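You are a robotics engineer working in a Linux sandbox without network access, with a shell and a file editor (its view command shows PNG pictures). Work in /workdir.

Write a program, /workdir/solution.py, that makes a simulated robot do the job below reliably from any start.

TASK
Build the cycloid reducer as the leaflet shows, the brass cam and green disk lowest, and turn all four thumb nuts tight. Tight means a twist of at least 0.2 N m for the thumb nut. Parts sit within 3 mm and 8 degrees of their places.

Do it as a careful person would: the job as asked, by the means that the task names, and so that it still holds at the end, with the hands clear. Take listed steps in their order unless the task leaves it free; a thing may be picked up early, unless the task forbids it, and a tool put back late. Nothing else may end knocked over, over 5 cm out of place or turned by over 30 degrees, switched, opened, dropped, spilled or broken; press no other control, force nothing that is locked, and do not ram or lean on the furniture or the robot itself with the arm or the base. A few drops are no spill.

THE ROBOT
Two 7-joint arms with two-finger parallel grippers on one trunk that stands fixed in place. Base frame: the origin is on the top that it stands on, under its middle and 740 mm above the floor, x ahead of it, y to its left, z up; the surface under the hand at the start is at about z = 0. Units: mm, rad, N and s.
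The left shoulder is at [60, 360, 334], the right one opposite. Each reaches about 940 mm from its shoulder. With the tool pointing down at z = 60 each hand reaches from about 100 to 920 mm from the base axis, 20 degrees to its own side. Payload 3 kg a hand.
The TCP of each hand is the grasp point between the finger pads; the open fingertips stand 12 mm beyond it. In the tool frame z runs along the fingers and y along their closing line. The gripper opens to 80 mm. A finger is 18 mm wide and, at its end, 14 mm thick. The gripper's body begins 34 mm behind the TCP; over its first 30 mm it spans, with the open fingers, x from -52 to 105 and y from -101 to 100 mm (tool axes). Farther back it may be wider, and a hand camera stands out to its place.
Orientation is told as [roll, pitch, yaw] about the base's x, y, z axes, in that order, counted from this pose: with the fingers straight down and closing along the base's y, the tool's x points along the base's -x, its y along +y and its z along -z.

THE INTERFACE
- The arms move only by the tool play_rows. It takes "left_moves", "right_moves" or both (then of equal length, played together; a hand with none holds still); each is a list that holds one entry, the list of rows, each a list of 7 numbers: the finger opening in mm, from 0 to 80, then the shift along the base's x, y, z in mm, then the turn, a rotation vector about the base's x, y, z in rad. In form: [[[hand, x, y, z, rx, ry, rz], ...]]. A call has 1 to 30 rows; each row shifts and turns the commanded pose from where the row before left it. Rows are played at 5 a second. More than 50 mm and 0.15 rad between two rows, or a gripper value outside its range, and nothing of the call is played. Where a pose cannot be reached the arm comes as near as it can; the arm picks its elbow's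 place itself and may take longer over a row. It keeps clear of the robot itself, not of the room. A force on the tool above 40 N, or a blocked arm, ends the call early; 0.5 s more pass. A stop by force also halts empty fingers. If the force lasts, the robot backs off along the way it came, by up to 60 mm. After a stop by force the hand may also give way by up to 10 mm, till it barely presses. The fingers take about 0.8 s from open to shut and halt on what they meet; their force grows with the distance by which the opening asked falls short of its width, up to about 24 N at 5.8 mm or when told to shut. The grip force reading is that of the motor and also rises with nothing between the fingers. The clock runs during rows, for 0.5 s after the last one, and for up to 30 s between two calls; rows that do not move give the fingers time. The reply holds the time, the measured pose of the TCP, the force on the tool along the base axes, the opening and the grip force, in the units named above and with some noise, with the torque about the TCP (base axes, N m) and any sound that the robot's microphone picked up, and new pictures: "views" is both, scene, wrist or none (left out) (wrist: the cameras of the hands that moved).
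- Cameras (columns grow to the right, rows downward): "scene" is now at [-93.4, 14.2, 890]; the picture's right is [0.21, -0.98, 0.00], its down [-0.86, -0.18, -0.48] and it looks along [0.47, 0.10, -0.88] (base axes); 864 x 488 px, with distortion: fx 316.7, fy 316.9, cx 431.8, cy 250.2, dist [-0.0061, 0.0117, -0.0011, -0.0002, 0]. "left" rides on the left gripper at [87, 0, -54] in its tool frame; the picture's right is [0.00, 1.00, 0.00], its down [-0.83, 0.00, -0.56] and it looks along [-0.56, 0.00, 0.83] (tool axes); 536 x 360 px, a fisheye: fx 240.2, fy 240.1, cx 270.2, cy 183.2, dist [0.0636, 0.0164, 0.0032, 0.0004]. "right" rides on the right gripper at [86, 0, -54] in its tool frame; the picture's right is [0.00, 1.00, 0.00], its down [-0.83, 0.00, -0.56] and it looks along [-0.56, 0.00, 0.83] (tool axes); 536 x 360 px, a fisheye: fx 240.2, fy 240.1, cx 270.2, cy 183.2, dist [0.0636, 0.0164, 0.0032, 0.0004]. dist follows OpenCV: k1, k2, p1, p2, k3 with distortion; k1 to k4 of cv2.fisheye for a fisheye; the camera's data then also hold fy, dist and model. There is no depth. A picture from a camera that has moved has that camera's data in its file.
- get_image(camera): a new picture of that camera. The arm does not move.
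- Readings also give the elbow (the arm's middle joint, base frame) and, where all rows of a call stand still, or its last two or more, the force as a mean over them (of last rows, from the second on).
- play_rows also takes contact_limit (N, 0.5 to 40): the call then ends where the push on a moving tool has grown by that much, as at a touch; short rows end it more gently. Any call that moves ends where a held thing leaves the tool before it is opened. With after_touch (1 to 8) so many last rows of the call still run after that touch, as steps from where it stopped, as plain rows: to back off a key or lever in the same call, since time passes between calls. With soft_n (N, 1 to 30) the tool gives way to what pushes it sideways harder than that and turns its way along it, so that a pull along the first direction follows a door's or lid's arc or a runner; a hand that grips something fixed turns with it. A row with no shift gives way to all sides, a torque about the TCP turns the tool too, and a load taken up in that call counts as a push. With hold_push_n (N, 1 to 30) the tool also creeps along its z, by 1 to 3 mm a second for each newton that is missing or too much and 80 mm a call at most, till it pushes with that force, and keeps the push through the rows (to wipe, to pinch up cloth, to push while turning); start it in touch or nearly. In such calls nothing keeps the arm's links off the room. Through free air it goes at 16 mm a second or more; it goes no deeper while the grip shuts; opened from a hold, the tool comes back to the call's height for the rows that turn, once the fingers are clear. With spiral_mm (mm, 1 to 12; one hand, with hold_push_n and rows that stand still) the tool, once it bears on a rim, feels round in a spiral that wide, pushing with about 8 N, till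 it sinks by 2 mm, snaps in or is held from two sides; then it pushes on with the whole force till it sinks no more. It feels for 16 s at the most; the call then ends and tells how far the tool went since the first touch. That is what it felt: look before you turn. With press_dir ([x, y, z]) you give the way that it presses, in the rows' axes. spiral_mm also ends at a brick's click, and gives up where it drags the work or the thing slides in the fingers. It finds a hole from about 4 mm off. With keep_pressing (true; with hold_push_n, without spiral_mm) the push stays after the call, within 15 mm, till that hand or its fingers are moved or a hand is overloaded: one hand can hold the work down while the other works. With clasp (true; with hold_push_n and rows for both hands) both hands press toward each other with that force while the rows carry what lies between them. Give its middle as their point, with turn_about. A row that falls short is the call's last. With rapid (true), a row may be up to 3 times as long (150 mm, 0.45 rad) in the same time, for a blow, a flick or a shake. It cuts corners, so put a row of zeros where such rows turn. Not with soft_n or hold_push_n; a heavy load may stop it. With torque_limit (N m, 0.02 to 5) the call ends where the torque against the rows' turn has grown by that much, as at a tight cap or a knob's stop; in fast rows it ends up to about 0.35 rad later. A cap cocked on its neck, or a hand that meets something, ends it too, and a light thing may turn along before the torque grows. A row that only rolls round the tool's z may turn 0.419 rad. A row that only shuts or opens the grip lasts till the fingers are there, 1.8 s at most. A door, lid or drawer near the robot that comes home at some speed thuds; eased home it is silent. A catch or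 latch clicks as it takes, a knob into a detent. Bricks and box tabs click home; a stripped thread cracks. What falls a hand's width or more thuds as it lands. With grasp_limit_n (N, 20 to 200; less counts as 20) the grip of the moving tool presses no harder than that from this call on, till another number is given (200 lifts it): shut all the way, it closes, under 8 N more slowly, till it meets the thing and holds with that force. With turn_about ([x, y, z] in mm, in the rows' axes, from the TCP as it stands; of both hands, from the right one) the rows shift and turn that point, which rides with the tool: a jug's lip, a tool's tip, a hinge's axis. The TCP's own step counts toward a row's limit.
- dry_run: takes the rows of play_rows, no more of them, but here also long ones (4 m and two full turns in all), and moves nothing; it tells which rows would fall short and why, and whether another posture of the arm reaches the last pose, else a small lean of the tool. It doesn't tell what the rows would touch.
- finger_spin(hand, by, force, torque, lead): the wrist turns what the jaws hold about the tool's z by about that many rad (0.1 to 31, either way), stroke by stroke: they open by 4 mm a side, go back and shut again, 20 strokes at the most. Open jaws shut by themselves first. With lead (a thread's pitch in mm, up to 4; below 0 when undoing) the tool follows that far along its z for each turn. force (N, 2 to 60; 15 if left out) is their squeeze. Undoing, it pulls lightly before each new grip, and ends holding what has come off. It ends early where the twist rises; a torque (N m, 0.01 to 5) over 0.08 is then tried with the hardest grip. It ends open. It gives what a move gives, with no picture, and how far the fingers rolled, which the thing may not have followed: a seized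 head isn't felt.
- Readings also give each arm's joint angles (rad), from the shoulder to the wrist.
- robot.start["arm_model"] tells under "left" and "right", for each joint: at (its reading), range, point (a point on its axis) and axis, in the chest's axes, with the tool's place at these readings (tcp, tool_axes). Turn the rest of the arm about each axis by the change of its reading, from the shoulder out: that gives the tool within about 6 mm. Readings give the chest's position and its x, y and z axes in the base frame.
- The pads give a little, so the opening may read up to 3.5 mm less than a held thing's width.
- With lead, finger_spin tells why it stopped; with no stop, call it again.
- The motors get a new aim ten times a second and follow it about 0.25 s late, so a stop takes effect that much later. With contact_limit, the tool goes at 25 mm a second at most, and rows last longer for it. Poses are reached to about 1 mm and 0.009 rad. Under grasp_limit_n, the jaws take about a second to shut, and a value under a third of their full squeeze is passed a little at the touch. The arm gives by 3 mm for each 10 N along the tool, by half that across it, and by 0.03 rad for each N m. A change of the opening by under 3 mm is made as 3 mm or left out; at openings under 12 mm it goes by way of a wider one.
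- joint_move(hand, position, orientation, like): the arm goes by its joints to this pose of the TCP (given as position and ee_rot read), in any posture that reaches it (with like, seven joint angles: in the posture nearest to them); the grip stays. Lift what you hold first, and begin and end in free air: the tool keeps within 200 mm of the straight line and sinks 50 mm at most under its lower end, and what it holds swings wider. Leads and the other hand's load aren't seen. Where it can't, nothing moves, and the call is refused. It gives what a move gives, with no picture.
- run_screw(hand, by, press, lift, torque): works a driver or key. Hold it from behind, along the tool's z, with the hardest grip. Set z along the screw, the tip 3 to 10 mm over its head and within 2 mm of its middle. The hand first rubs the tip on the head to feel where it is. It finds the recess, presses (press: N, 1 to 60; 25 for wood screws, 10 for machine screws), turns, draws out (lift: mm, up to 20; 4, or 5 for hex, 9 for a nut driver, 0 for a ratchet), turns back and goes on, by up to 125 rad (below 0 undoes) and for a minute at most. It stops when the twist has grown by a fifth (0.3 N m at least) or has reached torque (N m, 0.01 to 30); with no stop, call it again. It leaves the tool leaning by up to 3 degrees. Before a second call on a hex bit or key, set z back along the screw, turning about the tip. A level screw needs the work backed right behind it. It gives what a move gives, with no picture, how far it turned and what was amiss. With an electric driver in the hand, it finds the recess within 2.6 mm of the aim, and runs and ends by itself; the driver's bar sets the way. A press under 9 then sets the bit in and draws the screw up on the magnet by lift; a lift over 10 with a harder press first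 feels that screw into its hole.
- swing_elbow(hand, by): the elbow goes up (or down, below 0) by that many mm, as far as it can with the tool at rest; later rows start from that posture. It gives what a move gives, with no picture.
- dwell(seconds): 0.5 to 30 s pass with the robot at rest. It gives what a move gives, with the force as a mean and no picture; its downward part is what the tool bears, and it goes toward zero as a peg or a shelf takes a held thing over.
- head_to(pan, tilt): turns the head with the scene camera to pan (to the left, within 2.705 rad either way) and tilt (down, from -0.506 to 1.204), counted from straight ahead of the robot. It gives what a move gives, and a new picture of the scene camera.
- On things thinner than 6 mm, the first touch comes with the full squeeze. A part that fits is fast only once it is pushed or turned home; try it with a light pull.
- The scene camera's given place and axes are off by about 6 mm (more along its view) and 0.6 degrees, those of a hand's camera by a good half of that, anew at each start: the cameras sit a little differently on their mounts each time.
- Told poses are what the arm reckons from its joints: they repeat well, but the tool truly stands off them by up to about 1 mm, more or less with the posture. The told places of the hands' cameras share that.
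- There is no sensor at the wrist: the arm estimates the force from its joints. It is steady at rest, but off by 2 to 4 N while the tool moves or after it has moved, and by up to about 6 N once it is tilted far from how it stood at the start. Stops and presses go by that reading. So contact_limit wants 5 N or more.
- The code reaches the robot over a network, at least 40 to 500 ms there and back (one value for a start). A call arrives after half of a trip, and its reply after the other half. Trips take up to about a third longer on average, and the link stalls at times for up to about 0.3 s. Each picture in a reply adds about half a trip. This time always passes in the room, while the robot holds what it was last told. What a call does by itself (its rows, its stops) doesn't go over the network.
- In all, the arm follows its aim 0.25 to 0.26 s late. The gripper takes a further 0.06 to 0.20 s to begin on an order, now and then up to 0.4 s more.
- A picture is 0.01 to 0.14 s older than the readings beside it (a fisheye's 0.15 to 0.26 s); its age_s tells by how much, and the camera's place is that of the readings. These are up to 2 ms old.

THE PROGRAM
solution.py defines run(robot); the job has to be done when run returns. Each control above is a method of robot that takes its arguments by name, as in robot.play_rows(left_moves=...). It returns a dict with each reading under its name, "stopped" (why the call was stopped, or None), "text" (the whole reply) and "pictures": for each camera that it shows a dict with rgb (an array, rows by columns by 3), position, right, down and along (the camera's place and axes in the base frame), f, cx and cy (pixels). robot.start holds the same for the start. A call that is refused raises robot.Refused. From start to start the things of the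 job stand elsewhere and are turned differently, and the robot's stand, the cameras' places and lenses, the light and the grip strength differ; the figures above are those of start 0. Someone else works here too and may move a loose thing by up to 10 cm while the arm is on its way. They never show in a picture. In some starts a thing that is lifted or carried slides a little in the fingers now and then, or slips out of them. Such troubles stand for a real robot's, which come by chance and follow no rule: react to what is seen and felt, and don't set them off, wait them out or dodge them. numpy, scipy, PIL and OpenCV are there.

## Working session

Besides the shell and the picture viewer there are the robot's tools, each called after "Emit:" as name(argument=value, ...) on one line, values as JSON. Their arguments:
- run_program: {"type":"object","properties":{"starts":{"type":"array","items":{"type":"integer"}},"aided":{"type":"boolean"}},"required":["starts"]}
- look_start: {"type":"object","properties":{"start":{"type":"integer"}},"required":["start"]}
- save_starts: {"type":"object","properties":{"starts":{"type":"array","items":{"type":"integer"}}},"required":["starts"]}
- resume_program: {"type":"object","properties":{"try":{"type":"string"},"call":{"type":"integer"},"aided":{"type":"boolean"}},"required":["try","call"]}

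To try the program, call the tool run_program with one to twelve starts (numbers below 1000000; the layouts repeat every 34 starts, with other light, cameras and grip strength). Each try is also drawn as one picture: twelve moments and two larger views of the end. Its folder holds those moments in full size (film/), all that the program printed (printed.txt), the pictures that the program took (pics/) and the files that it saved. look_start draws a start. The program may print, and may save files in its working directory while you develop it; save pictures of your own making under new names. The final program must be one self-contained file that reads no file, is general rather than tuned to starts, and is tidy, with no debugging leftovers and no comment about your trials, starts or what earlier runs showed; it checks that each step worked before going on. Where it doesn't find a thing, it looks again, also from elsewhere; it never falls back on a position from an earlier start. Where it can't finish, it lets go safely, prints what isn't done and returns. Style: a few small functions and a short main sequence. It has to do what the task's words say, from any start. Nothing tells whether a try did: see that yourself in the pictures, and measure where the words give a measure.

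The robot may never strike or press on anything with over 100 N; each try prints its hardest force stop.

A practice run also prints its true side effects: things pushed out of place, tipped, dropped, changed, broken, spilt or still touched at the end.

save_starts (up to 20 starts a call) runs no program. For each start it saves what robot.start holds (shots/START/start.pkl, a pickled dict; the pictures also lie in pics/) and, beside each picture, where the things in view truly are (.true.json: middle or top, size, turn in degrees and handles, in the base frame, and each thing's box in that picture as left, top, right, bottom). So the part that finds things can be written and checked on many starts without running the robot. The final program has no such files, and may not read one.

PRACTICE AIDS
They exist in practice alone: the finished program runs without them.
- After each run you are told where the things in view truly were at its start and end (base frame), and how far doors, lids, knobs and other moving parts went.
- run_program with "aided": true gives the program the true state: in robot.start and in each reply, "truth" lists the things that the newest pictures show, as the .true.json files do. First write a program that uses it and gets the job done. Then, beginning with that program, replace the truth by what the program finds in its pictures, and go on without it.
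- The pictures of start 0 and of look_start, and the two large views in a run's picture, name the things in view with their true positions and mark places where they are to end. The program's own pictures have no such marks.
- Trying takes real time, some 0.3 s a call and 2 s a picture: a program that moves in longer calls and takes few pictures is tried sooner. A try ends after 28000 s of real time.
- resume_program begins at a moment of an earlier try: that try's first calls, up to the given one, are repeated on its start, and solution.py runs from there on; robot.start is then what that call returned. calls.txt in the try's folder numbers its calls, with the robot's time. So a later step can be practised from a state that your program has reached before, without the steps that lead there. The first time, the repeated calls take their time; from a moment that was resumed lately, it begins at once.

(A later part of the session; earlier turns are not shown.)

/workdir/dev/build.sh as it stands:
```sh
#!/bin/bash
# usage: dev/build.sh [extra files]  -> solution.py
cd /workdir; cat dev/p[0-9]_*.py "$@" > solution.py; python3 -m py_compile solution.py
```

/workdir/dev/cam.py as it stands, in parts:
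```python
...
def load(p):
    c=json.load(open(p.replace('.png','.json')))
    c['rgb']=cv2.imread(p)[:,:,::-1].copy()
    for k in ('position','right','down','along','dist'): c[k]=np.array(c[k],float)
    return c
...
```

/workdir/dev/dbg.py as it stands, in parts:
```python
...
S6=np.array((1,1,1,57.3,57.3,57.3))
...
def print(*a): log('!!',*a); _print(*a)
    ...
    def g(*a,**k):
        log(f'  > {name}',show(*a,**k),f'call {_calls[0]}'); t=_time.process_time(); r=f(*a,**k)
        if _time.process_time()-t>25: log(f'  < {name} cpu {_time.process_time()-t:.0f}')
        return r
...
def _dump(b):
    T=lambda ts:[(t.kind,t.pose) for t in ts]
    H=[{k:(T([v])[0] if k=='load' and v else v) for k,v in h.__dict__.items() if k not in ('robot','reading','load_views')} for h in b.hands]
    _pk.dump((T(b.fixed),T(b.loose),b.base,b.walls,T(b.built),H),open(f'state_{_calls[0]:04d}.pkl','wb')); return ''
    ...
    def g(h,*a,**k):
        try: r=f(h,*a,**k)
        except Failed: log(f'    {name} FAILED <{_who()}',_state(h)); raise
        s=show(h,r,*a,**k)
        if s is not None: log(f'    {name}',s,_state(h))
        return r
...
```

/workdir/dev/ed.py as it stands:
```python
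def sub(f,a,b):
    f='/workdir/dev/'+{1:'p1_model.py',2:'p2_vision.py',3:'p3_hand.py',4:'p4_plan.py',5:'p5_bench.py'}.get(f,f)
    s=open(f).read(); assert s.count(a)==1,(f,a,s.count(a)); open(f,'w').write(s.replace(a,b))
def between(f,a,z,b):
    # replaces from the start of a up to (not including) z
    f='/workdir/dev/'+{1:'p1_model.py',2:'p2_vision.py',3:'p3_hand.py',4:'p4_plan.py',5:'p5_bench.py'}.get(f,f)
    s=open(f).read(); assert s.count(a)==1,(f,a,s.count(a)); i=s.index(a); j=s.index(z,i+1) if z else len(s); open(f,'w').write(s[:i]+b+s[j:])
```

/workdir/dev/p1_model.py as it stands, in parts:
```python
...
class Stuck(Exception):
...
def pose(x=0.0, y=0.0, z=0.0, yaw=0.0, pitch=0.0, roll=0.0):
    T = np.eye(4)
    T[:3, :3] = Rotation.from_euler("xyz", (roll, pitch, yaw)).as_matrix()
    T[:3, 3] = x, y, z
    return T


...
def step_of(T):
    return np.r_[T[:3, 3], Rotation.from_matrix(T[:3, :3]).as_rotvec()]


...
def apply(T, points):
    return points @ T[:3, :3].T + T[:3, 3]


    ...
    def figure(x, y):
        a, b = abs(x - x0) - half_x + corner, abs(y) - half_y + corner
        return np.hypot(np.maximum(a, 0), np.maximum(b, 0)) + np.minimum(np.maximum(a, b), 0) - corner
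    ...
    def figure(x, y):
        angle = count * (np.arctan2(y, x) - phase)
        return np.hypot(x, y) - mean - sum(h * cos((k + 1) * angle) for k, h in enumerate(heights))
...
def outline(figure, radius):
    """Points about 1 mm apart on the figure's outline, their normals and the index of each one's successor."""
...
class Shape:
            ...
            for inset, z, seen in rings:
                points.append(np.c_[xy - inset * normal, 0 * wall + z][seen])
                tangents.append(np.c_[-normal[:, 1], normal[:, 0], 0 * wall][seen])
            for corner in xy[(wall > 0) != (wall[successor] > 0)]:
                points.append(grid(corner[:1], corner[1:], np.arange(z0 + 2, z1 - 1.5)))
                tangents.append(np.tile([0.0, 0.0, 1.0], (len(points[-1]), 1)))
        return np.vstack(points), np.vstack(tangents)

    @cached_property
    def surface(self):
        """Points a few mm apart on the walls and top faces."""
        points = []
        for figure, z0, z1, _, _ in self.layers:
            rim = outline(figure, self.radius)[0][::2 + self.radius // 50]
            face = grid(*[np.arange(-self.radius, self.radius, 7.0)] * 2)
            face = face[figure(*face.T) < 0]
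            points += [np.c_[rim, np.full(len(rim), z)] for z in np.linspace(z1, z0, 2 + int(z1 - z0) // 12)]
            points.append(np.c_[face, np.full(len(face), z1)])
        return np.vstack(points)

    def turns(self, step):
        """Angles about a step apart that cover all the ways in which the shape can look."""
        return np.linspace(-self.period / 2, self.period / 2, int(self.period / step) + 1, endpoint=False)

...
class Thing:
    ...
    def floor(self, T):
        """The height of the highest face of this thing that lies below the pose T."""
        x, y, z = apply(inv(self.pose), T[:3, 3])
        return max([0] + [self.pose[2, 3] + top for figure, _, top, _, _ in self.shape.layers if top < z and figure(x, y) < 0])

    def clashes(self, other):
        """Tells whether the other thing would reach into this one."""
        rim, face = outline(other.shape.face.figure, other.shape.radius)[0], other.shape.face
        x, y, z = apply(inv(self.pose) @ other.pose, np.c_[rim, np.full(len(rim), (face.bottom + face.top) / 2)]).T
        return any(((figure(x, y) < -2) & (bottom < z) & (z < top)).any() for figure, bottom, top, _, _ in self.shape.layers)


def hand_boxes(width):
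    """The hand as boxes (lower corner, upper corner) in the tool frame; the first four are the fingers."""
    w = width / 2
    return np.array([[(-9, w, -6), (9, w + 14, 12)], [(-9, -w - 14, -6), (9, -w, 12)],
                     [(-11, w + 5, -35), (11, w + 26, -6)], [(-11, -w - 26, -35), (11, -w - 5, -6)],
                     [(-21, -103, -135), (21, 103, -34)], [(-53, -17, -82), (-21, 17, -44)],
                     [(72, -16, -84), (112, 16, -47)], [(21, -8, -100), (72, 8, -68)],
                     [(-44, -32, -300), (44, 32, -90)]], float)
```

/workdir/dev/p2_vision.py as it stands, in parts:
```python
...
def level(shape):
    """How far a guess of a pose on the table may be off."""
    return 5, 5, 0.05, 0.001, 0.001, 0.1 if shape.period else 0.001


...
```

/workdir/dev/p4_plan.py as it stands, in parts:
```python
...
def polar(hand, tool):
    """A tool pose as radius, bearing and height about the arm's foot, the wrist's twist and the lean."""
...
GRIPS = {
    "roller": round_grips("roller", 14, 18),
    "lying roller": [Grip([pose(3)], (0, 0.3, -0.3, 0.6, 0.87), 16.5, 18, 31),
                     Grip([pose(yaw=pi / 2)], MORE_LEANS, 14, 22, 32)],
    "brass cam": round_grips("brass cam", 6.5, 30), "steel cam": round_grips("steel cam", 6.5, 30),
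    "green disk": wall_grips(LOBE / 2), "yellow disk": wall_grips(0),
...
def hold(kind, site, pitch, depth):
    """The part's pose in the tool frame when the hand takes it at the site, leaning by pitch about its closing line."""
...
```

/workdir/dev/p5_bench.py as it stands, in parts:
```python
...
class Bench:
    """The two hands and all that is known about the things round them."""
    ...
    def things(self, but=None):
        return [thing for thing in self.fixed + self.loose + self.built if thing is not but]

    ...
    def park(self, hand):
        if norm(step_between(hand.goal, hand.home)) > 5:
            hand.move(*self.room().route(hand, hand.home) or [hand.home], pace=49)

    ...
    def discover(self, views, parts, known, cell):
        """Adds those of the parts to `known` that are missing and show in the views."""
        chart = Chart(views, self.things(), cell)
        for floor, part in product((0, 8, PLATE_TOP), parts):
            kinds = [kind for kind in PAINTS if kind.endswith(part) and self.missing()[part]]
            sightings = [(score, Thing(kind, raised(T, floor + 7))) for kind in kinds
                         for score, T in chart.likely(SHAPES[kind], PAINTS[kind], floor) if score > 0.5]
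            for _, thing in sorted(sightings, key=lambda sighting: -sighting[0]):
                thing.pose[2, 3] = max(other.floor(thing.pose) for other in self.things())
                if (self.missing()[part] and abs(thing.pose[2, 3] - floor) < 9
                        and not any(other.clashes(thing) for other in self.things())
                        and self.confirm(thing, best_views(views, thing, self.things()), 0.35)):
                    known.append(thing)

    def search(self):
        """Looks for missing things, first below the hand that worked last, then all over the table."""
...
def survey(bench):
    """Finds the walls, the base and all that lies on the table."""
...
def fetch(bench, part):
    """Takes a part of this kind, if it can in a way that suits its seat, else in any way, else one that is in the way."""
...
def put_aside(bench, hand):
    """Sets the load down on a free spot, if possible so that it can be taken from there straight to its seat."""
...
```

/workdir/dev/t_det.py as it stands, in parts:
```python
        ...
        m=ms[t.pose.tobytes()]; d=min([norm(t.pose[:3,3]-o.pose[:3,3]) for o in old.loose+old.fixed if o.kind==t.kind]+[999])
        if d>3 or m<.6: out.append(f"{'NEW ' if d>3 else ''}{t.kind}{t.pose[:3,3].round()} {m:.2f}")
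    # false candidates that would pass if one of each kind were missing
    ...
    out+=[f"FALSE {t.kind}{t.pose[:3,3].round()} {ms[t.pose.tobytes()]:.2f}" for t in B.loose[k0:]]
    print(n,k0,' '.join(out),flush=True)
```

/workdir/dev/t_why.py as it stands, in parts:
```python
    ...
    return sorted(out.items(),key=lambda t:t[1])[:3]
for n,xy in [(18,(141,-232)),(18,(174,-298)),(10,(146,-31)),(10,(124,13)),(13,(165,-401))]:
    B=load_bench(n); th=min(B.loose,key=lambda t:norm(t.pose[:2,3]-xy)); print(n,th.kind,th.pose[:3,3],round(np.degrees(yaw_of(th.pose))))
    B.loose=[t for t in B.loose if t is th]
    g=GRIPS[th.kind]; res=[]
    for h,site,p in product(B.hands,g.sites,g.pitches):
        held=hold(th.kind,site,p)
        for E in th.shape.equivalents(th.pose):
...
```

```bash
sort -n /tmp/a.txt /tmp/b.txt | cut -c1-260; ps aux | grep t_det | head -3; free -m
```

```text
1 19 roller[395. 164.   0.] 0.57 NEW roller[264. 120.   0.] 0.37 FALSE cover[410. 262.   0.] 0.72 FALSE green disk[ 33. 556.   0.] 0.76 FALSE flange[351. -10.  -0.] 0.65 FALSE bearing[ 459. -206.   -0.] 0.64 FALSE brass cam[261. 539.  -0.] 0.81 FALSE steel cam
2 19 flange[471. -69.   0.] 0.52 bearing[ 431. -362.    0.] 0.57 nut[ 467. -241.   -0.] 0.53 roller[ 206. -113.    0.] 0.54 roller[ 475. -179.    0.] 0.36 roller[ 169. -318.   -0.] 0.57 roller[ 514. -252.   -0.] 0.36 roller[ 160. -195.   -0.] 0.54 roller[ 259.
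3 19 roller[437. 147.  -0.] 0.59 FALSE cover[388. 518.   0.] 0.95 FALSE green disk[195. 332.  -0.] 0.90 FALSE flange[409. -77.  -0.] 0.77 FALSE bearing[ 614. -124.   -0.] 0.77 FALSE brass cam[327. 289.  -0.] 0.87 FALSE steel cam[404.  71.  -0.] 0.83 FALSE nut[
4 19 NEW roller[74. 18.  0.] 0.73 roller[295. 221.  -0.] 0.58 FALSE cover[510. 451.   0.] 0.96 FALSE green disk[389. 255.  -0.] 0.85 FALSE yellow disk[273. 572.  -0.] 0.88 FALSE flange[460. 115.  -0.] 0.75 FALSE bearing[400. -70.   0.] 0.81 FALSE brass cam[ 87
5 19 roller[432.  74.   0.] 0.59 FALSE green disk[381. 331.   0.] 0.88 FALSE yellow disk[249. 534.  -0.] 0.86 FALSE flange[ 291. -337.   -0.] 0.53 FALSE brass cam[258. 371.  -0.] 0.85 FALSE steel cam[199. 352.  -0.] 0.89 FALSE nut[ 437. -130.   -0.] 0.88 FALSE
6 19 NEW leaflet[576.  27.   0.] 0.54 FALSE cover[483. 391.  -0.] 0.94 FALSE green disk[376. 184.  -0.] 0.82 FALSE yellow disk[216. 463.  -0.] 0.86 FALSE flange[451. -17.  -0.] 0.79 FALSE bearing[ 300. -419.   -0.] 0.64 FALSE brass cam[173. 210.  -0.] 0.89 FAL
7 19 leaflet[ 571. -115.    0.] 0.46 FALSE cover[432.  36.   0.] 0.95 FALSE green disk[175.  83.  -0.] 0.84 FALSE yellow disk[419. 243.  -0.] 0.85 FALSE flange[ 471. -191.   -0.] 0.75 FALSE brass cam[ 201. -117.   -0.] 0.89 FALSE steel cam[464. -86.  -0.] 0.80
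8 19 roller[408. -59.  -0.] 0.58 NEW leaflet[568. -19.   0.] 0.66 FALSE cover[351. 147.  -0.] 0.99 FALSE green disk[265. 317.   0.] 0.89 FALSE yellow disk[ 78. 174.  -0.] 0.74 FALSE flange[ 432. -298.   -0.] 0.80 FALSE bearing[475. -42.   0.] 0.83 FALSE brass 
9 19 roller[422.  22.   0.] 0.57 FALSE cover[432. 253.   0.] 0.79 FALSE green disk[ 91. 173.  -0.] 0.76 FALSE yellow disk[356. 454.   0.] 0.87 FALSE flange[ 425. -138.   -0.] 0.71 FALSE bearing[ 543. -422.   -0.] 0.80 FALSE brass cam[457.  71.   0.] 0.65 FALSE
10 19 flange[384.  41.  -0.] 0.56 roller[360. -55.   0.] 0.53 FALSE cover[434. 308.  -0.] 0.85 FALSE green disk[214. 221.  -0.] 0.91 FALSE yellow disk[168. 497.  -0.] 0.88 FALSE flange[385.  40.  -0.] 0.56 FALSE bearing[ 390. -377.   -0.] 0.79 FALSE brass cam[
11 19 NEW brass cam[169.  37.   0.] 0.82 FALSE cover[419. 230.  -0.] 0.69 FALSE green disk[414. 426.   0.] 0.89 FALSE yellow disk[199. 430.  -0.] 0.85 FALSE flange[147. -40.  -0.] 0.78 FALSE bearing[486. -24.   0.] 0.80 FALSE brass cam[169.  37.   0.] 0.81 FAL
12 19 roller[398. 148.   0.] 0.45 roller[365.  36.   0.] 0.59 roller[368. -35.   0.] 0.57 leaflet[552. 200.   0.] 0.41 FALSE cover[445. 371.   0.] 0.89 FALSE green disk[446. 522.   0.] 0.88 FALSE yellow disk[250. 620.  -0.] 0.88 FALSE flange[ 478. -105.   -0.]
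13 19 roller[ 438. -247.   -0.] 0.51 FALSE cover[452.  32.  -0.] 0.74 FALSE green disk[  85. -115.    0.] 0.72 FALSE yellow disk[105. 119.  -0.] 0.80 FALSE bearing[ 485. -434.   -0.] 0.72 FALSE brass cam[301. 179.  -0.] 0.85 FALSE steel cam[346.  43.  -0.] 0.7
14 19 flange[ 490. -203.   -0.] 0.53 bearing[ 528. -327.   -0.] 0.58 brass cam[464. -32.   0.] 0.59 steel cam[ 434. -102.   -0.] 0.57 roller[ 375. -419.    0.] 0.56 roller[ 268. -342.    6.] 0.58 roller[ 363. -161.    0.] 0.47 roller[ 368. -200.   -0.] 0.50 ro
15 19 steel cam[188. 325.  -0.] 0.52 NEW lying roller[ 367. -288.   12.] 0.44 leaflet[ 561. -124.    0.] 0.43 FALSE cover[486. 242.  -0.] 0.87 FALSE green disk[456.  50.  -0.] 0.66 FALSE yellow disk[300. 212.  -0.] 0.71 FALSE flange[ 435. -246.   -0.] 0.75 FAL
16 19 NEW leaflet[565. -10.   0.] 0.51 FALSE cover[477. 209.   0.] 0.86 FALSE green disk[147.  27.  -0.] 0.94 FALSE yellow disk[251. 339.  -0.] 0.78 FALSE flange[ 476. -141.   -0.] 0.69 FALSE brass cam[150. 228.  -0.] 0.78 FALSE steel cam[420. -19.  -0.] 0.82 
17 19 roller[321.  34.   0.] 0.58 FALSE cover[509. 431.   0.] 0.97 FALSE green disk[213. 310.  -0.] 0.84 FALSE yellow disk[253. 585.  -0.] 0.88 FALSE flange[436. -27.  -0.] 0.77 FALSE bearing[ 397. -116.   -0.] 0.81 FALSE brass cam[342. 448.   0.] 0.90 FALSE s
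18 19 green disk[  82. -146.   -0.] 0.59 roller[ 467. -368.   -0.] 0.57 roller[ 302. -315.   -0.] 0.38 roller[ 141. -232.   -0.] 0.57 NEW nut[ 439. -529.   12.] 0.43 rack[ 230. -449.    0.] 0.57 FALSE cover[334.   6.   0.] 0.67 FALSE yellow disk[135. 150.   0.
19 19 roller[369. -93.   0.] 0.57 roller[192.  81.  -0.] 0.58 leaflet[568.  84.   0.] 0.47 FALSE cover[464. 289.   0.] 0.88 FALSE green disk[290. 252.  -0.] 0.79 FALSE yellow disk[251. 525.   0.] 0.83 FALSE flange[443. -72.  -0.] 0.68 FALSE brass cam[161. 219.
20 19 roller[303. -27.   0.] 0.57 roller[ 197. -137.    0.] 0.58 FALSE cover[410.  59.   0.] 0.83 FALSE green disk[154. 202.  -0.] 0.82 FALSE yellow disk[441. 216.   0.] 0.86 FALSE bearing[  93. -230.   -0.] 0.75 FALSE brass cam[274.  19.  -0.] 0.80 FALSE stee
21 19 roller[ 353. -302.    0.] 0.60 FALSE cover[453. 356.   0.] 0.92 FALSE green disk[420. 550.   0.] 0.95 FALSE yellow disk[207. 526.  -0.] 0.89 FALSE flange[450.  92.  -0.] 0.70 FALSE bearing[ 414. -112.    0.] 0.74 FALSE brass cam[463. 224.  -0.] 0.81 FALS
22 19 flange[ 457. -147.   -0.] 0.57 brass cam[492.  91.   0.] 0.56 roller[ 385. -322.    0.] 0.48 roller[198. 158.  -0.] 0.55 roller[214. -41.   0.] 0.60 roller[188.  92.   0.] 0.54 roller[ 367. -206.    0.] 0.55 roller[ 369. -154.   -0.] 0.53 leaflet[560.  4
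23 19 roller[457. 154.   0.] 0.60 leaflet[569.  58.   0.] 0.45 FALSE cover[450. -12.  -0.] 0.93 FALSE green disk[209. 248.  -0.] 0.80 FALSE yellow disk[220. 472.   0.] 0.83 FALSE flange[ 425. -138.   -0.] 0.75 FALSE bearing[ 411. -260.    0.] 0.76 FALSE brass 
24 19 roller[213. 121.   0.] 0.60 FALSE green disk[236. 322.  -0.] 0.75 FALSE yellow disk[158. 551.  -0.] 0.87 FALSE flange[398. -84.  -0.] 0.75 FALSE bearing[ 142. -221.   -0.] 0.70 FALSE brass cam[406. 255.   0.] 0.73 FALSE steel cam[416. 576.   0.] 0.87 FAL
25 19 lying roller[318. 158.   0.] 0.55 FALSE green disk[147. 179.  -0.] 0.91 FALSE yellow disk[208. 465.  -0.] 0.88 FALSE flange[ 526. -319.    0.] 0.83 FALSE bearing[422.  45.   0.] 0.80 FALSE brass cam[228.  43.  -0.] 0.92 FALSE steel cam[431. 114.   0.] 0.
26 19 flange[467. -53.   0.] 0.53 nut[ 504. -206.   -0.] 0.58 roller[ 433. -249.    0.] 0.60 FALSE green disk[127. -25.   0.] 0.75 FALSE yellow disk[286. 120.  -0.] 0.78 FALSE flange[469. -52.  -0.] 0.48 FALSE brass cam[411. 105.   0.] 0.95 FALSE steel cam[106
agent     6806  0.0  0.0   4320  2672 ?        S    06:32   0:00 grep t_det
               total        used        free      shared  buff/cache   available
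Mem:            3984        1485        2299          13         420        2498
Swap:              0           0           0
```

```bash
kill -- -$(cat /tmp/bash_jobs.1000/1cae065e1f55/pid); cd /workdir/dev; python3 - <<'E'
from ed import *
between(1,"    def clashes(self, other):","def hand_boxes",'''    def clashes(self, other):
        """Tells whether the other thing would reach into this one."""
        x, y, z = apply(inv(self.pose) @ other.pose, other.shape.core).T
        return any(((figure(x, y) < -1) & (bottom < z) & (z < top)).any() for figure, bottom, top, _, _ in self.shape.layers)


''')
sub(1,'''    def turns(self, step):''','''    @cached_property
    def core(self):
        """Points just inside the outline of the face, at half its height."""
        rim, normal, _ = outline(self.face.figure, self.radius)
        return np.c_[rim - 2 * normal, np.full(len(rim), (self.face.bottom + self.face.top) / 2)]

    def turns(self, step):''')
sub(5,"thing.pose[2, 3] = max(other.floor(thing.pose) for other in self.things())","thing.pose[2, 3] = max(other.floor(thing.pose) for other in self.things()\n                                       if other.shape.radius > min(thing.shape.radius, 60))")
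sub(5,"self.things()), 0.35)):","self.things()), 0.45)):")
sub('t_det.py',"if d>3 or m<.6:","if d>3 and t.kind!='leaflet' or m<.5:")
sub('t_det.py',"print(n,k0,","print(n,k0,len(B.fixed),")
sub('t_why.py',"g=GRIPS[th.kind]; res=[]\n    for h,site,p in product(B.hands,g.sites,g.pitches):\n        held=hold(th.kind,site,p)","res=[]\n    for h,g,site,p in [(h,g,s,p) for g in GRIPS[th.kind] for h,s,p in product(B.hands,g.sites[:3],g.pitches)]:\n        held=hold(th.kind,site,p,g.depth)")
sub('t_why.py',"(10,(146,-31)),(10,(124,13)),","")
E
cat > x_hard.py <<'E'

def main(robot):
    bench=Bench(robot); survey(bench); _dump(bench); bench.search()
    part='yellow disk'; hand=fetch(bench,part); print('lean',polar(hand,hand.goal)[4:], step_of(hand.load.pose)*S6); put_aside(bench,hand)
    hand=fetch(bench,part); put_aside(bench,hand)
    for h in bench.hands: bench.park(h)
E
export OMP_NUM_THREADS=1 OPENBLAS_NUM_THREADS=1; python3 t_why.py; (nohup python3 t_det.py 11 15 18 25 14 2 4 > /tmp/a.txt 2>&1 &) ; (nohup top -b -d 30 -n 10 > /tmp/top.txt 2>&1 &); cd ..; dev/build.sh dev/dbg.py dev/x_hard.py
```

```text
18 roller [ 141.43 -231.87   -0.  ] 0
    [('base/box5', 1), ('arm/arm', 3), ('mast/arm', 7)] left -0.12 15 524 2.5
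    [('arm/arm', 0), ('base/box5', 4), ('mast/arm', 5)] left -0.12 15 525 2.5
    [('arm/arm', -1), ('arm/box6', 0), ('base/box5', 2)] left -0.12 26 528 2.7
    [('arm/box4', -1), ('base/box5', 0), ('arm/arm', 18)] left 0.0 4 520 2.3
18 bearing [ 174.17 -297.84   -0.05] 0
    [('arm/arm', -2), ('base/box4', -1), ('arm/box5', 5)] left 0.0 -176 590 -0.9
    [('base/box4', -4), ('arm/arm', -2), ('rack/box0', 6)] left 0 -180 590 -1.0
    [('base/box5', -5), ('arm/box7', -4), ('arm/arm', -2)] left 0 23 590 2.6
    [('base/box4', -5), ('arm/arm', 2), ('arm/box5', 8)] left 0.0 -176 591 -0.9
13 lying roller [ 164.79 -400.88   -0.  ] -20
    [('rack/box5', -1), ('table', 4), ('arm/box6', 21)] right 0.87 -20 249 -0.8
    [('arm/box4', -19), ('rack/box0', -1), ('arm/arm', 1)] left -0.36 -110 637 0.3
    [('arm/box4', -20), ('arm/arm', -17), ('rack/box0', -2)] left -0.12 -110 669 0.3
    [('arm/box4', -21), ('arm/arm', -10), ('rack/box0', -1)] left -0.24 -110 652 0.3
```

Emit:
run_program(starts=[3,25], aided=true)

```text
start 3: the program ran to its end; ended at 221 s after 103 calls; force stops 0; side effects: none; picture: runs/036_start3/film.png
truly, at the start (base frame, mm): ring roller middle [433.0, 231.0, 11.0], turned 148.0 degrees; ring roller middle [376.0, -159.0, 11.0], turned 145.0 degrees; ring roller middle [283.0, -180.0, 17.0], turned -140.0 degrees; ring roller middle [321.0, -84.0, 17.0], turned -141.0 degrees; ring roller middle [410.0, 5.0, 11.0], turned 96.0 degrees; ring roller middle [370.0, -3.0, 11.0], turned 150.0 degrees; ring roller middle [437.0, 146.0, 11.0], turned 124.0 degrees; ring roller middle [343.0, -246.0, 11.0], turned 158.0 degrees; brass cam middle [326.0, 288.0, 5.0], turned 153.0 degrees; lobed disk middle [195.0, 330.0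, 4.0], turned 107.0 degrees; steel cam middle [404.0, 70.0, 5.0], turned 70.0 degrees; output flange middle [409.0, -77.0, 25.0], turned -78.0 degrees; ball bearing middle [614.0, -123.0, 6.0], turned 121.0 degrees; spider cover middle [387.0, 518.0, 4.0], turned 110.0 degrees; thumb nut middle [111.0, -32.0, 6.0], turned 146.0 degrees; thumb nut middle [113.0, 39.0, 6.0], turned -148.0 degrees
truly, at the end (base frame, mm): ring roller middle [433.0, 231.0, 11.0], turned 148.0 degrees; ring roller middle [376.0, -159.0, 11.0], turned 145.0 degrees; ring roller middle [283.0, -180.0, 17.0], turned -140.0 degrees; ring roller middle [321.0, -84.0, 17.0], turned -141.0 degrees; ring roller middle [410.0, 5.0, 11.0], turned 96.0 degrees; ring roller middle [370.0, -3.0, 11.0], turned 150.0 degrees; ring roller middle [437.0, 146.0, 11.0], turned 124.0 degrees; ring roller middle [343.0, -246.0, 11.0], turned 158.0 degrees; brass cam middle [326.0, 288.0, 5.0], turned 153.0 degrees; lobed disk middle [195.0, 330.0, 4.0], turned 107.0 degrees; steel cam middle [404.0, 70.0, 5.0], turned 70.0 degrees; lobed disk middle [420.0, 332.0, 4.0], turned 102.0 degrees; output flange middle [409.0, -77.0, 25.0], turned -78.0 degrees; ball bearing middle [614.0, -123.0, 6.0], turned 121.0 degrees; spider cover middle [387.0, 518.0, 4.0], turned 110.0 degrees; thumb nut middle [111.0, -32.0, 6.0], turned 146.0 degrees
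lean [ 0.4  0.8] [-10.  -31.2  12.7  97.3  97.6  44.5]
calls 103 cpu 38

start 25: the program ran to its end; ended at 212 s after 103 calls; force stops 0; side effects: none; picture: runs/036_start25/film.png
truly, at the start (base frame, mm): ring roller middle [403.0, -73.0, 11.0], turned 56.0 degrees; ring roller middle [427.0, -255.0, 11.0], turned -172.0 degrees; ring roller middle [458.0, -184.0, 11.0], turned 81.0 degrees; ring roller middle [434.0, -292.0, 11.0], turned -112.0 degrees; ring roller middle [136.0, -21.0, 11.0], turned -18.0 degrees; ring roller middle [317.0, 157.0, 9.0], turned 164.0 degrees; ring roller middle [165.0, 54.0, 11.0], turned 173.0 degrees; ring roller middle [207.0, -7.0, 11.0], turned 142.0 degrees; brass cam middle [227.0, 43.0, 5.0], turned 171.0 degrees; lobed disk middle [148.0, 180.0, 4.0], turned -164.0 degrees; steel cam middle [431.0, 114.0, 5.0], turned -94.0 degrees; lobed disk middle [205.0, 467.0, 4.0], turned 140.0 degrees; output flange middle [527.0, -319.0, 25.0], turned -144.0 degrees; ball bearing middle [423.0, 45.0, 6.0], turned 115.0 degrees; spider cover middle [478.0, 410.0, 4.0], turned -71.0 degrees; thumb nut middle [399.0, -166.0, 6.0], turned -107.0 degrees
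truly, at the end (base frame, mm): ring roller middle [403.0, -73.0, 11.0], turned 56.0 degrees; ring roller middle [427.0, -255.0, 11.0], turned -172.0 degrees; ring roller middle [458.0, -184.0, 11.0], turned 81.0 degrees; ring roller middle [434.0, -292.0, 11.0], turned -112.0 degrees; ring roller middle [136.0, -21.0, 11.0], turned -18.0 degrees; ring roller middle [317.0, 157.0, 9.0], turned 164.0 degrees; ring roller middle [165.0, 54.0, 11.0], turned 173.0 degrees; ring roller middle [207.0, -7.0, 11.0], turned 142.0 degrees; brass cam middle [227.0, 43.0, 5.0], turned 171.0 degrees; lobed disk middle [148.0, 180.0, 4.0], turned -164.0 degrees; steel cam middle [431.0, 114.0, 5.0], turned -94.0 degrees; lobed disk middle [379.0, 252.0, 4.0], turned 103.0 degrees; output flange middle [527.0, -319.0, 25.0], turned -144.0 degrees; ball bearing middle [423.0, 45.0, 6.0], turned 115.0 degrees; spider cover middle [478.0, 410.0, 4.0], turned -71.0 degrees; thumb nut middle [399.0, -166.0, 6.0], turned -107.0 degrees
lean [ 0.5  0.5] [ -9.  -31.4  15.  102.6 103.6  38.2]
calls 103 cpu 36
```

```bash
cd /workdir; for n in 3 25; do grep -v "pic " runs/036_start$n/log.txt | grep -v "confirm<discover" | cut -c1-190; done; cat /tmp/a.txt | cut -c1-250; grep -A4 "PID" /tmp/top.txt | cut -c1-100 | sed -n 1,25p
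```

```text
  > survey  call 0
    best_of measure_base ? [0]/4
  < survey cpu 34
  > grasp left yellow disk [ 106.5  504.7    0. ] polar [ 166.1   82.1   16.7   17.5   22.5   43.2] call 66
    fit confirm<grasp yellow disk 0.76 [-0.2 -0.   0.1  0.   0.   0. ] at [ 106.1  503.8    0.1]
    fit confirm<grasp yellow disk 0.79 [ 0.  -0.   0.1  0.   0.  -0. ] at [ 106.1  503.9    0.2]
    feel_to [-0.1 -0.7 -0.8  0.2  0.1 -0. ] l [  82.5  522.9   16.1] F [-0.7 -1.9  1.6] w 46.0 el 53 
    grip  l [  82.5  522.9   16.4] F [-0.8 -1.8  1.7] w 34.4 el 53 
    fit inspect yellow disk 0.77 [-1.   1.1  0.3 -1.2 -0.7 -0.6] at [-10.  -31.2  12.7]
!! lean [ 0.4  0.8] [-10.  -31.2  12.7  97.3  97.6  44.5]
  > put_aside  call 76
    feel_to [ 0.7  0.1  2.4 -0.4 -0.7 -0.2] l [ 393.7  346.5   17.7] F [-0.9 -0.5  2.4] w 33.7 el 56 l changed by as much as was asked; the commanded pose now lies on the row's line, as far 
  > grasp left yellow disk [ 420.   330.4    0. ] polar [378.9  -0.8  17.    7.7  -0.    0. ] call 85
    fit confirm<grasp yellow disk 0.91 [ 0.2  0.5 -0.  -0.  -0.   0. ] at [421.4 331.4  -0. ]
    fit confirm<grasp yellow disk 0.89 [-0.1 -0.2 -0.  -0.   0.   0. ] at [421.5 331.2  -0.1]
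    feel_to [ 0.7  0.2 -0.4 -0.1  0.2 -0.7] l [ 441.5  355.1   16.5] F [-0.9 -0.5  0.1] w 45.6 el 2 
    grip  l [ 441.5  355.1   16.5] F [-1.  -0.3  0.3] w 35.3 el 2 
    fit inspect yellow disk 0.74 [ 0.1  0.1 -0.8 -0.2 -0.1 -0.8] at [  0.1 -31.   17.5]
    fit inspect yellow disk 0.74 [-0.  -0.  -0.1 -0.4  0.2 -0.1] at [  0.  -31.1  17.6]
  > put_aside  call 95
    feel_to [ 0.8 -0.4 -0.4 -0.3  0.3 -0.9] l [ 440.2  354.2   16.5] F [-1.3 -0.9  1.5] w 35.3 el 1 
  > survey  call 0
    best_of measure_base ? [0]/4
  < survey cpu 33
  > grasp left yellow disk [207.3 465.2  -0. ] polar [ 201.9   42.2   16.9    1.5   27.6   29.1] call 66
    fit confirm<grasp yellow disk 0.86 [-0.   0.3  0.  -0.   0.  -0.1] at [ 205.8  465.6    0. ]
    fit confirm<grasp yellow disk 0.90 [ 0.  -0.1  0.1 -0.   0.   0.1] at [ 205.9  465.6    0.1]
    feel_to [ 0.1  0.3  0.1 -0.   0.   0. ] l [ 208.4  496.4   17.2] F [ 2.3 -1.6  1.5] w 46.0 el 58 
    grip  l [ 208.4  496.4   17.3] F [ 2.2 -1.6  1.9] w 34.2 el 58 
    fit inspect yellow disk 0.86 [-0.5  1.1  0.  -1.  -0.3 -0.6] at [ -9.  -31.4  15. ]
!! lean [ 0.5  0.5] [ -9.  -31.4  15.  102.6 103.6  38.2]
  > put_aside  call 76
    feel_to [ 0.3 -0.   0.7 -0.1  0.2  0. ] l [ 402.   273.3   17.2] F [ 0.8 -2.5  5.8] w 34.0 el 38 
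  > grasp left yellow disk [ 380.   250.5    0. ] polar [367.3 -17.3  17.  -27.5  -0.    0. ] call 85
    fit confirm<grasp yellow disk 0.90 [ 0.1  0.3 -0.1 -0.  -0.  -0. ] at [381.4 251.2  -0. ]
    fit confirm<grasp yellow disk 0.91 [-0.1 -0.2 -0.1 -0.  -0.   0. ] at [381.3 251.   -0.1]
    feel_to [ 0.1 -0.1 -0.   0.2 -0.1  0.1] l [ 412.   251.    16.9] F [ 1.   0.7  0.8] w 45.1 el 24 
    grip  l [ 412.2  250.9   17. ] F [ 1.   0.7  1.2] w 35.5 el 24 
    fit inspect yellow disk 0.78 [-0.1 -0.2 -0.7 -0.5 -0.  -0.7] at [  0.1 -31.1  17.8]
  > put_aside  call 95
    feel_to [-0.2 -0.1  0.6 -0.1 -0.2 -0.1] l [ 410.9  250.6   17.5] F [ 0.3 -0.6  1.4] w 35.5 el 24 
11 19 6 NEW brass cam[169.  37.   0.] 0.82
15 18 6 
18 18 6 NEW lying roller[339. 817.   0.] 0.56 FALSE lying roller[204. 801.   0.] 0.48 FALSE roller[204. 787.   0.] 0.55
25 19 6 
  PID USER      PR  NI    VIRT    RES    SHR S  %CPU  %MEM     TIME+ COMMAND
 6832 agent     20   0  264532  55536  27944 R  98.7   1.4   0:00.21 python3.13
 6834 agent     20   0    8484   5568   3312 R   4.9   0.1   0:00.01 top
    1 root      10 -10   66220  14216   9984 S   0.0   0.3   1:02.93 process_a+
    2 root      20   0       0      0      0 S   0.0   0.0   0:00.01 kthreadd
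--
  PID USER      PR  NI    VIRT    RES    SHR S  %CPU  %MEM     TIME+ COMMAND
 6832 agent     20   0  766992 384460  60160 R 100.4   9.4   0:30.35 python3.13
  440 root      20   0   21524  15368   5100 S   0.7   0.4   1:43.96 python3.13
 5179 root      20   0       0      0      0 I   0.3   0.0   0:20.88 kdamond.0
    1 root      10 -10   65504  13604   9984 S   0.2   0.3   1:03.00 process_a+
--
  PID USER      PR  NI    VIRT    RES    SHR S  %CPU  %MEM     TIME+ COMMAND
 6832 agent     20   0  869036 486504  60160 R  99.6  11.9   1:00.27 python3.13
 6861 agent     20   0  538568 143340  54720 S   2.3   3.5   0:00.70 python3.13
 6865 agent     20   0  538568 143284  54700 S   2.0   3.5   0:00.59 python3.13
  440 root      20   0   21524  15368   5100 S   0.7   0.4   1:44.17 python3.13
--
  PID USER      PR  NI    VIRT    RES    SHR S  %CPU  %MEM     TIME+ COMMAND
 6832 agent     20   0  910900 528368  60160 R 100.6  12.9   1:30.46 python3.13
  440 root      20   0   21524  15368   5100 S   0.7   0.4   1:44.38 python3.13
    1 root      10 -10   68288  15820   9984 S   0.5   0.4   1:03.27 process_a+
 6861 agent     20   0  538568 145700  57012 S   0.5   3.6   0:00.85 python3.13
--
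  PID USER      PR  NI    VIRT    RES    SHR S  %CPU  %MEM     TIME+ COMMAND
```

```bash
cd /workdir
grep -h -i "roll\|spin" runs/02[4-8]_start0/printed.txt runs/031_start3/printed.txt | cut -c1-330 | awk '!s[substr($0,1,25)]++' | head -24; cat /tmp/a.txt | tail -3 | cut -c1-200
```

```text
    spin 62.9 t: 721.9
fingers rolled: 17.628
strokes: 7 ['stopped', 'text', 't', 'chest position', 'chest axes', 'head pan, tilt', 'fingers rolled', 'strokes', 'truth', 'pictures']
    spin 61.7 t: 784.5
fingers rolled: 15.708
strokes: 6 ['stopped', 'text', 't', 'chest position', 'chest axes', 'head pan, tilt', 'fingers rolled', 'strokes', 'truth', 'pictures']
    spin 72.4 t: 857.8
fingers rolled: 13.858
stopped: the twist at the wrist rose to the torque asked for ['stopped', 'text', 't', 'chest position', 'chest axes', 'head pan, tilt', 'fingers rolled', 'strokes', 'truth', 'pictures']
    spin 71.2 t: 930.0
fingers rolled: 17.453
    spin 36.4 t: 967.4
fingers rolled: 3.508
    spin 70.8 t: 1039.2
fingers rolled: 18.5
18 18 6 NEW lying roller[339. 817.   0.] 0.56 FALSE lying roller[204. 801.   0.] 0.48 FALSE roller[204. 787.   0.] 0.55
25 19 6 
14 19 6 roller[ 363. -161.    0.] 0.47 roller[ 368. -200.   -0.] 0.50 leaflet[560. -47.   0.] 0.47
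```

```bash
cd /workdir; grep -h -i "^stopped" runs/02[4-8]_start0/printed.txt | cut -c1-200 | sed "s/\[.*//" | sort | uniq -c; grep -l "rolled" runs/0[23]*/printed.txt; for r in 027 028; do echo == $r; grep -v "^STATE" runs/${r}_start0/printed.txt | sed "s/\['stopped.*//" | cut -c1-220 | tail -32; done
```

```text
      2 stopped: the twist at the wrist rose to the torque asked for 
runs/024_start0/printed.txt
== 027
('nut -16.0 z 110.4', [130.0])
0.08 35 s z 125.2 : 5.445; strokes: 4; stopped: the twist at the wrist rose to the torque asked for ('nut -14.6 z 110.0', [131.0])
0.12 12 s z 125.1 : 0.035; strokes: 2; stopped: the twist at the wrist rose to the torque asked for ('nut -17.3 z 109.8', [127.0])
0.16 12 s z 124.9 : 0.017; strokes: 2; stopped: the twist at the wrist rose to the torque asked for ('nut 14.6 z 109.9', [125.0])
0.2 12 s z 124.8 : 0.017; strokes: 2; stopped: the twist at the wrist rose to the torque asked for ('nut 11.6 z 109.7', [120.0])
0.25 12 s z 124.9 : 0.035; strokes: 2; stopped: the twist at the wrist rose to the torque asked for ('nut 3.9 z 109.9', [113.0])
0.3 12 s z 124.7 : 0.035; strokes: 2; stopped: the twist at the wrist rose to the torque asked for ('nut 1.6 z 109.9', [110.0])
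0.4 23 s z 124.7 : 2.007; strokes: 3 ('nut 0.6 z 109.9', [108.0])
0.5 22 s z 124.7 : 2.007; strokes: 3 ('nut -1.4 z 109.9', [108.0])
0.7 23 s z 125.0 : 2.007; strokes: 3 ('nut -0.1 z 109.9', [107.0])
1.0 14 s z 124.9 : 2.007; strokes: 2 ('nut -1.3 z 109.9', [107.0])
fast [-0.2, 0.2, -0.01] None
('nut -1.2 z 110.1', [107.0])
fast [-0.06, 0.19, 0.2] None
('nut -1.2 z 110.1', [107.0])
end
== 028
113 -55 left []
113 -55 right [(0.9, -60, 250)]
113 -20 left []
113 -20 right []
113 15 left []
113 15 right []
113 50 left []
113 50 right []
113 80 left []
113 80 right []
125 -55 left []
125 -55 right [(0.9, -80, 255), (0.9, -60, 261), (0.9, -40, 259)]
125 -20 left [(-0.55, -180, 720)]
125 -20 right [(0.9, -40, 257), (0.9, -20, 261), (0.9, 0, 257)]
125 15 left [(-0.55, -180, 650), (-0.55, -160, 615), (0.9, 0, 681), (0.9, 20, 627)]
125 15 right [(0.9, 0, 259), (0.9, 20, 261)]
125 50 left [(-0.55, -140, 514), (-0.55, -120, 493)]
125 50 right [(0.9, 40, 260), (0.9, 60, 260)]
125 80 left [(-0.55, -100, 451)]
125 80 right [(0.9, 80, 261), (0.9, 100, 257)]
140 -55 left []
140 -55 right [(0.9, -100, 255), (0.9, -80, 268), (0.9, -60, 274), (0.9, -40, 272), (0.9, -20, 263)]
140 -20 left [(-0.55, -160, 693), (-0.3, -180, 712), (0.6, 20, 693), (0.9, 20, 703)]
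140 -20 right [(0.9, -60, 259), (0.9, -40, 271), (0.9, -20, 275), (0.9, 0, 271)]
140 15 left [(-0.55, -180, 651), (-0.55, -160, 616), (-0.55, -140, 584), (-0.55, 160, 685), (-0.3, -160, 613), (0.9, 0, 684), (0.9, 20, 629)]
140 15 right [(0.9, -20, 263), (0.9, 0, 272), (0.9, 20, 274), (0.9, 40, 268)]
140 50 left [(-0.55, -160, 536), (-0.55, -140, 506), (-0.55, -120, 484), (-0.55, -100, 473), (0.9, 20, 550)]
140 50 right [(0.9, 20, 266), (0.9, 40, 274), (0.9, 60, 274), (0.9, 80, 266)]
140 80 left [(-0.55, -120, 446), (-0.55, -100, 438), (-0.55, -80, 437), (-0.55, -60, 443), (-0.3, -100, 459)]
140 80 right [(0.9, 60, 271), (0.9, 80, 275), (0.9, 100, 271)]
end
```

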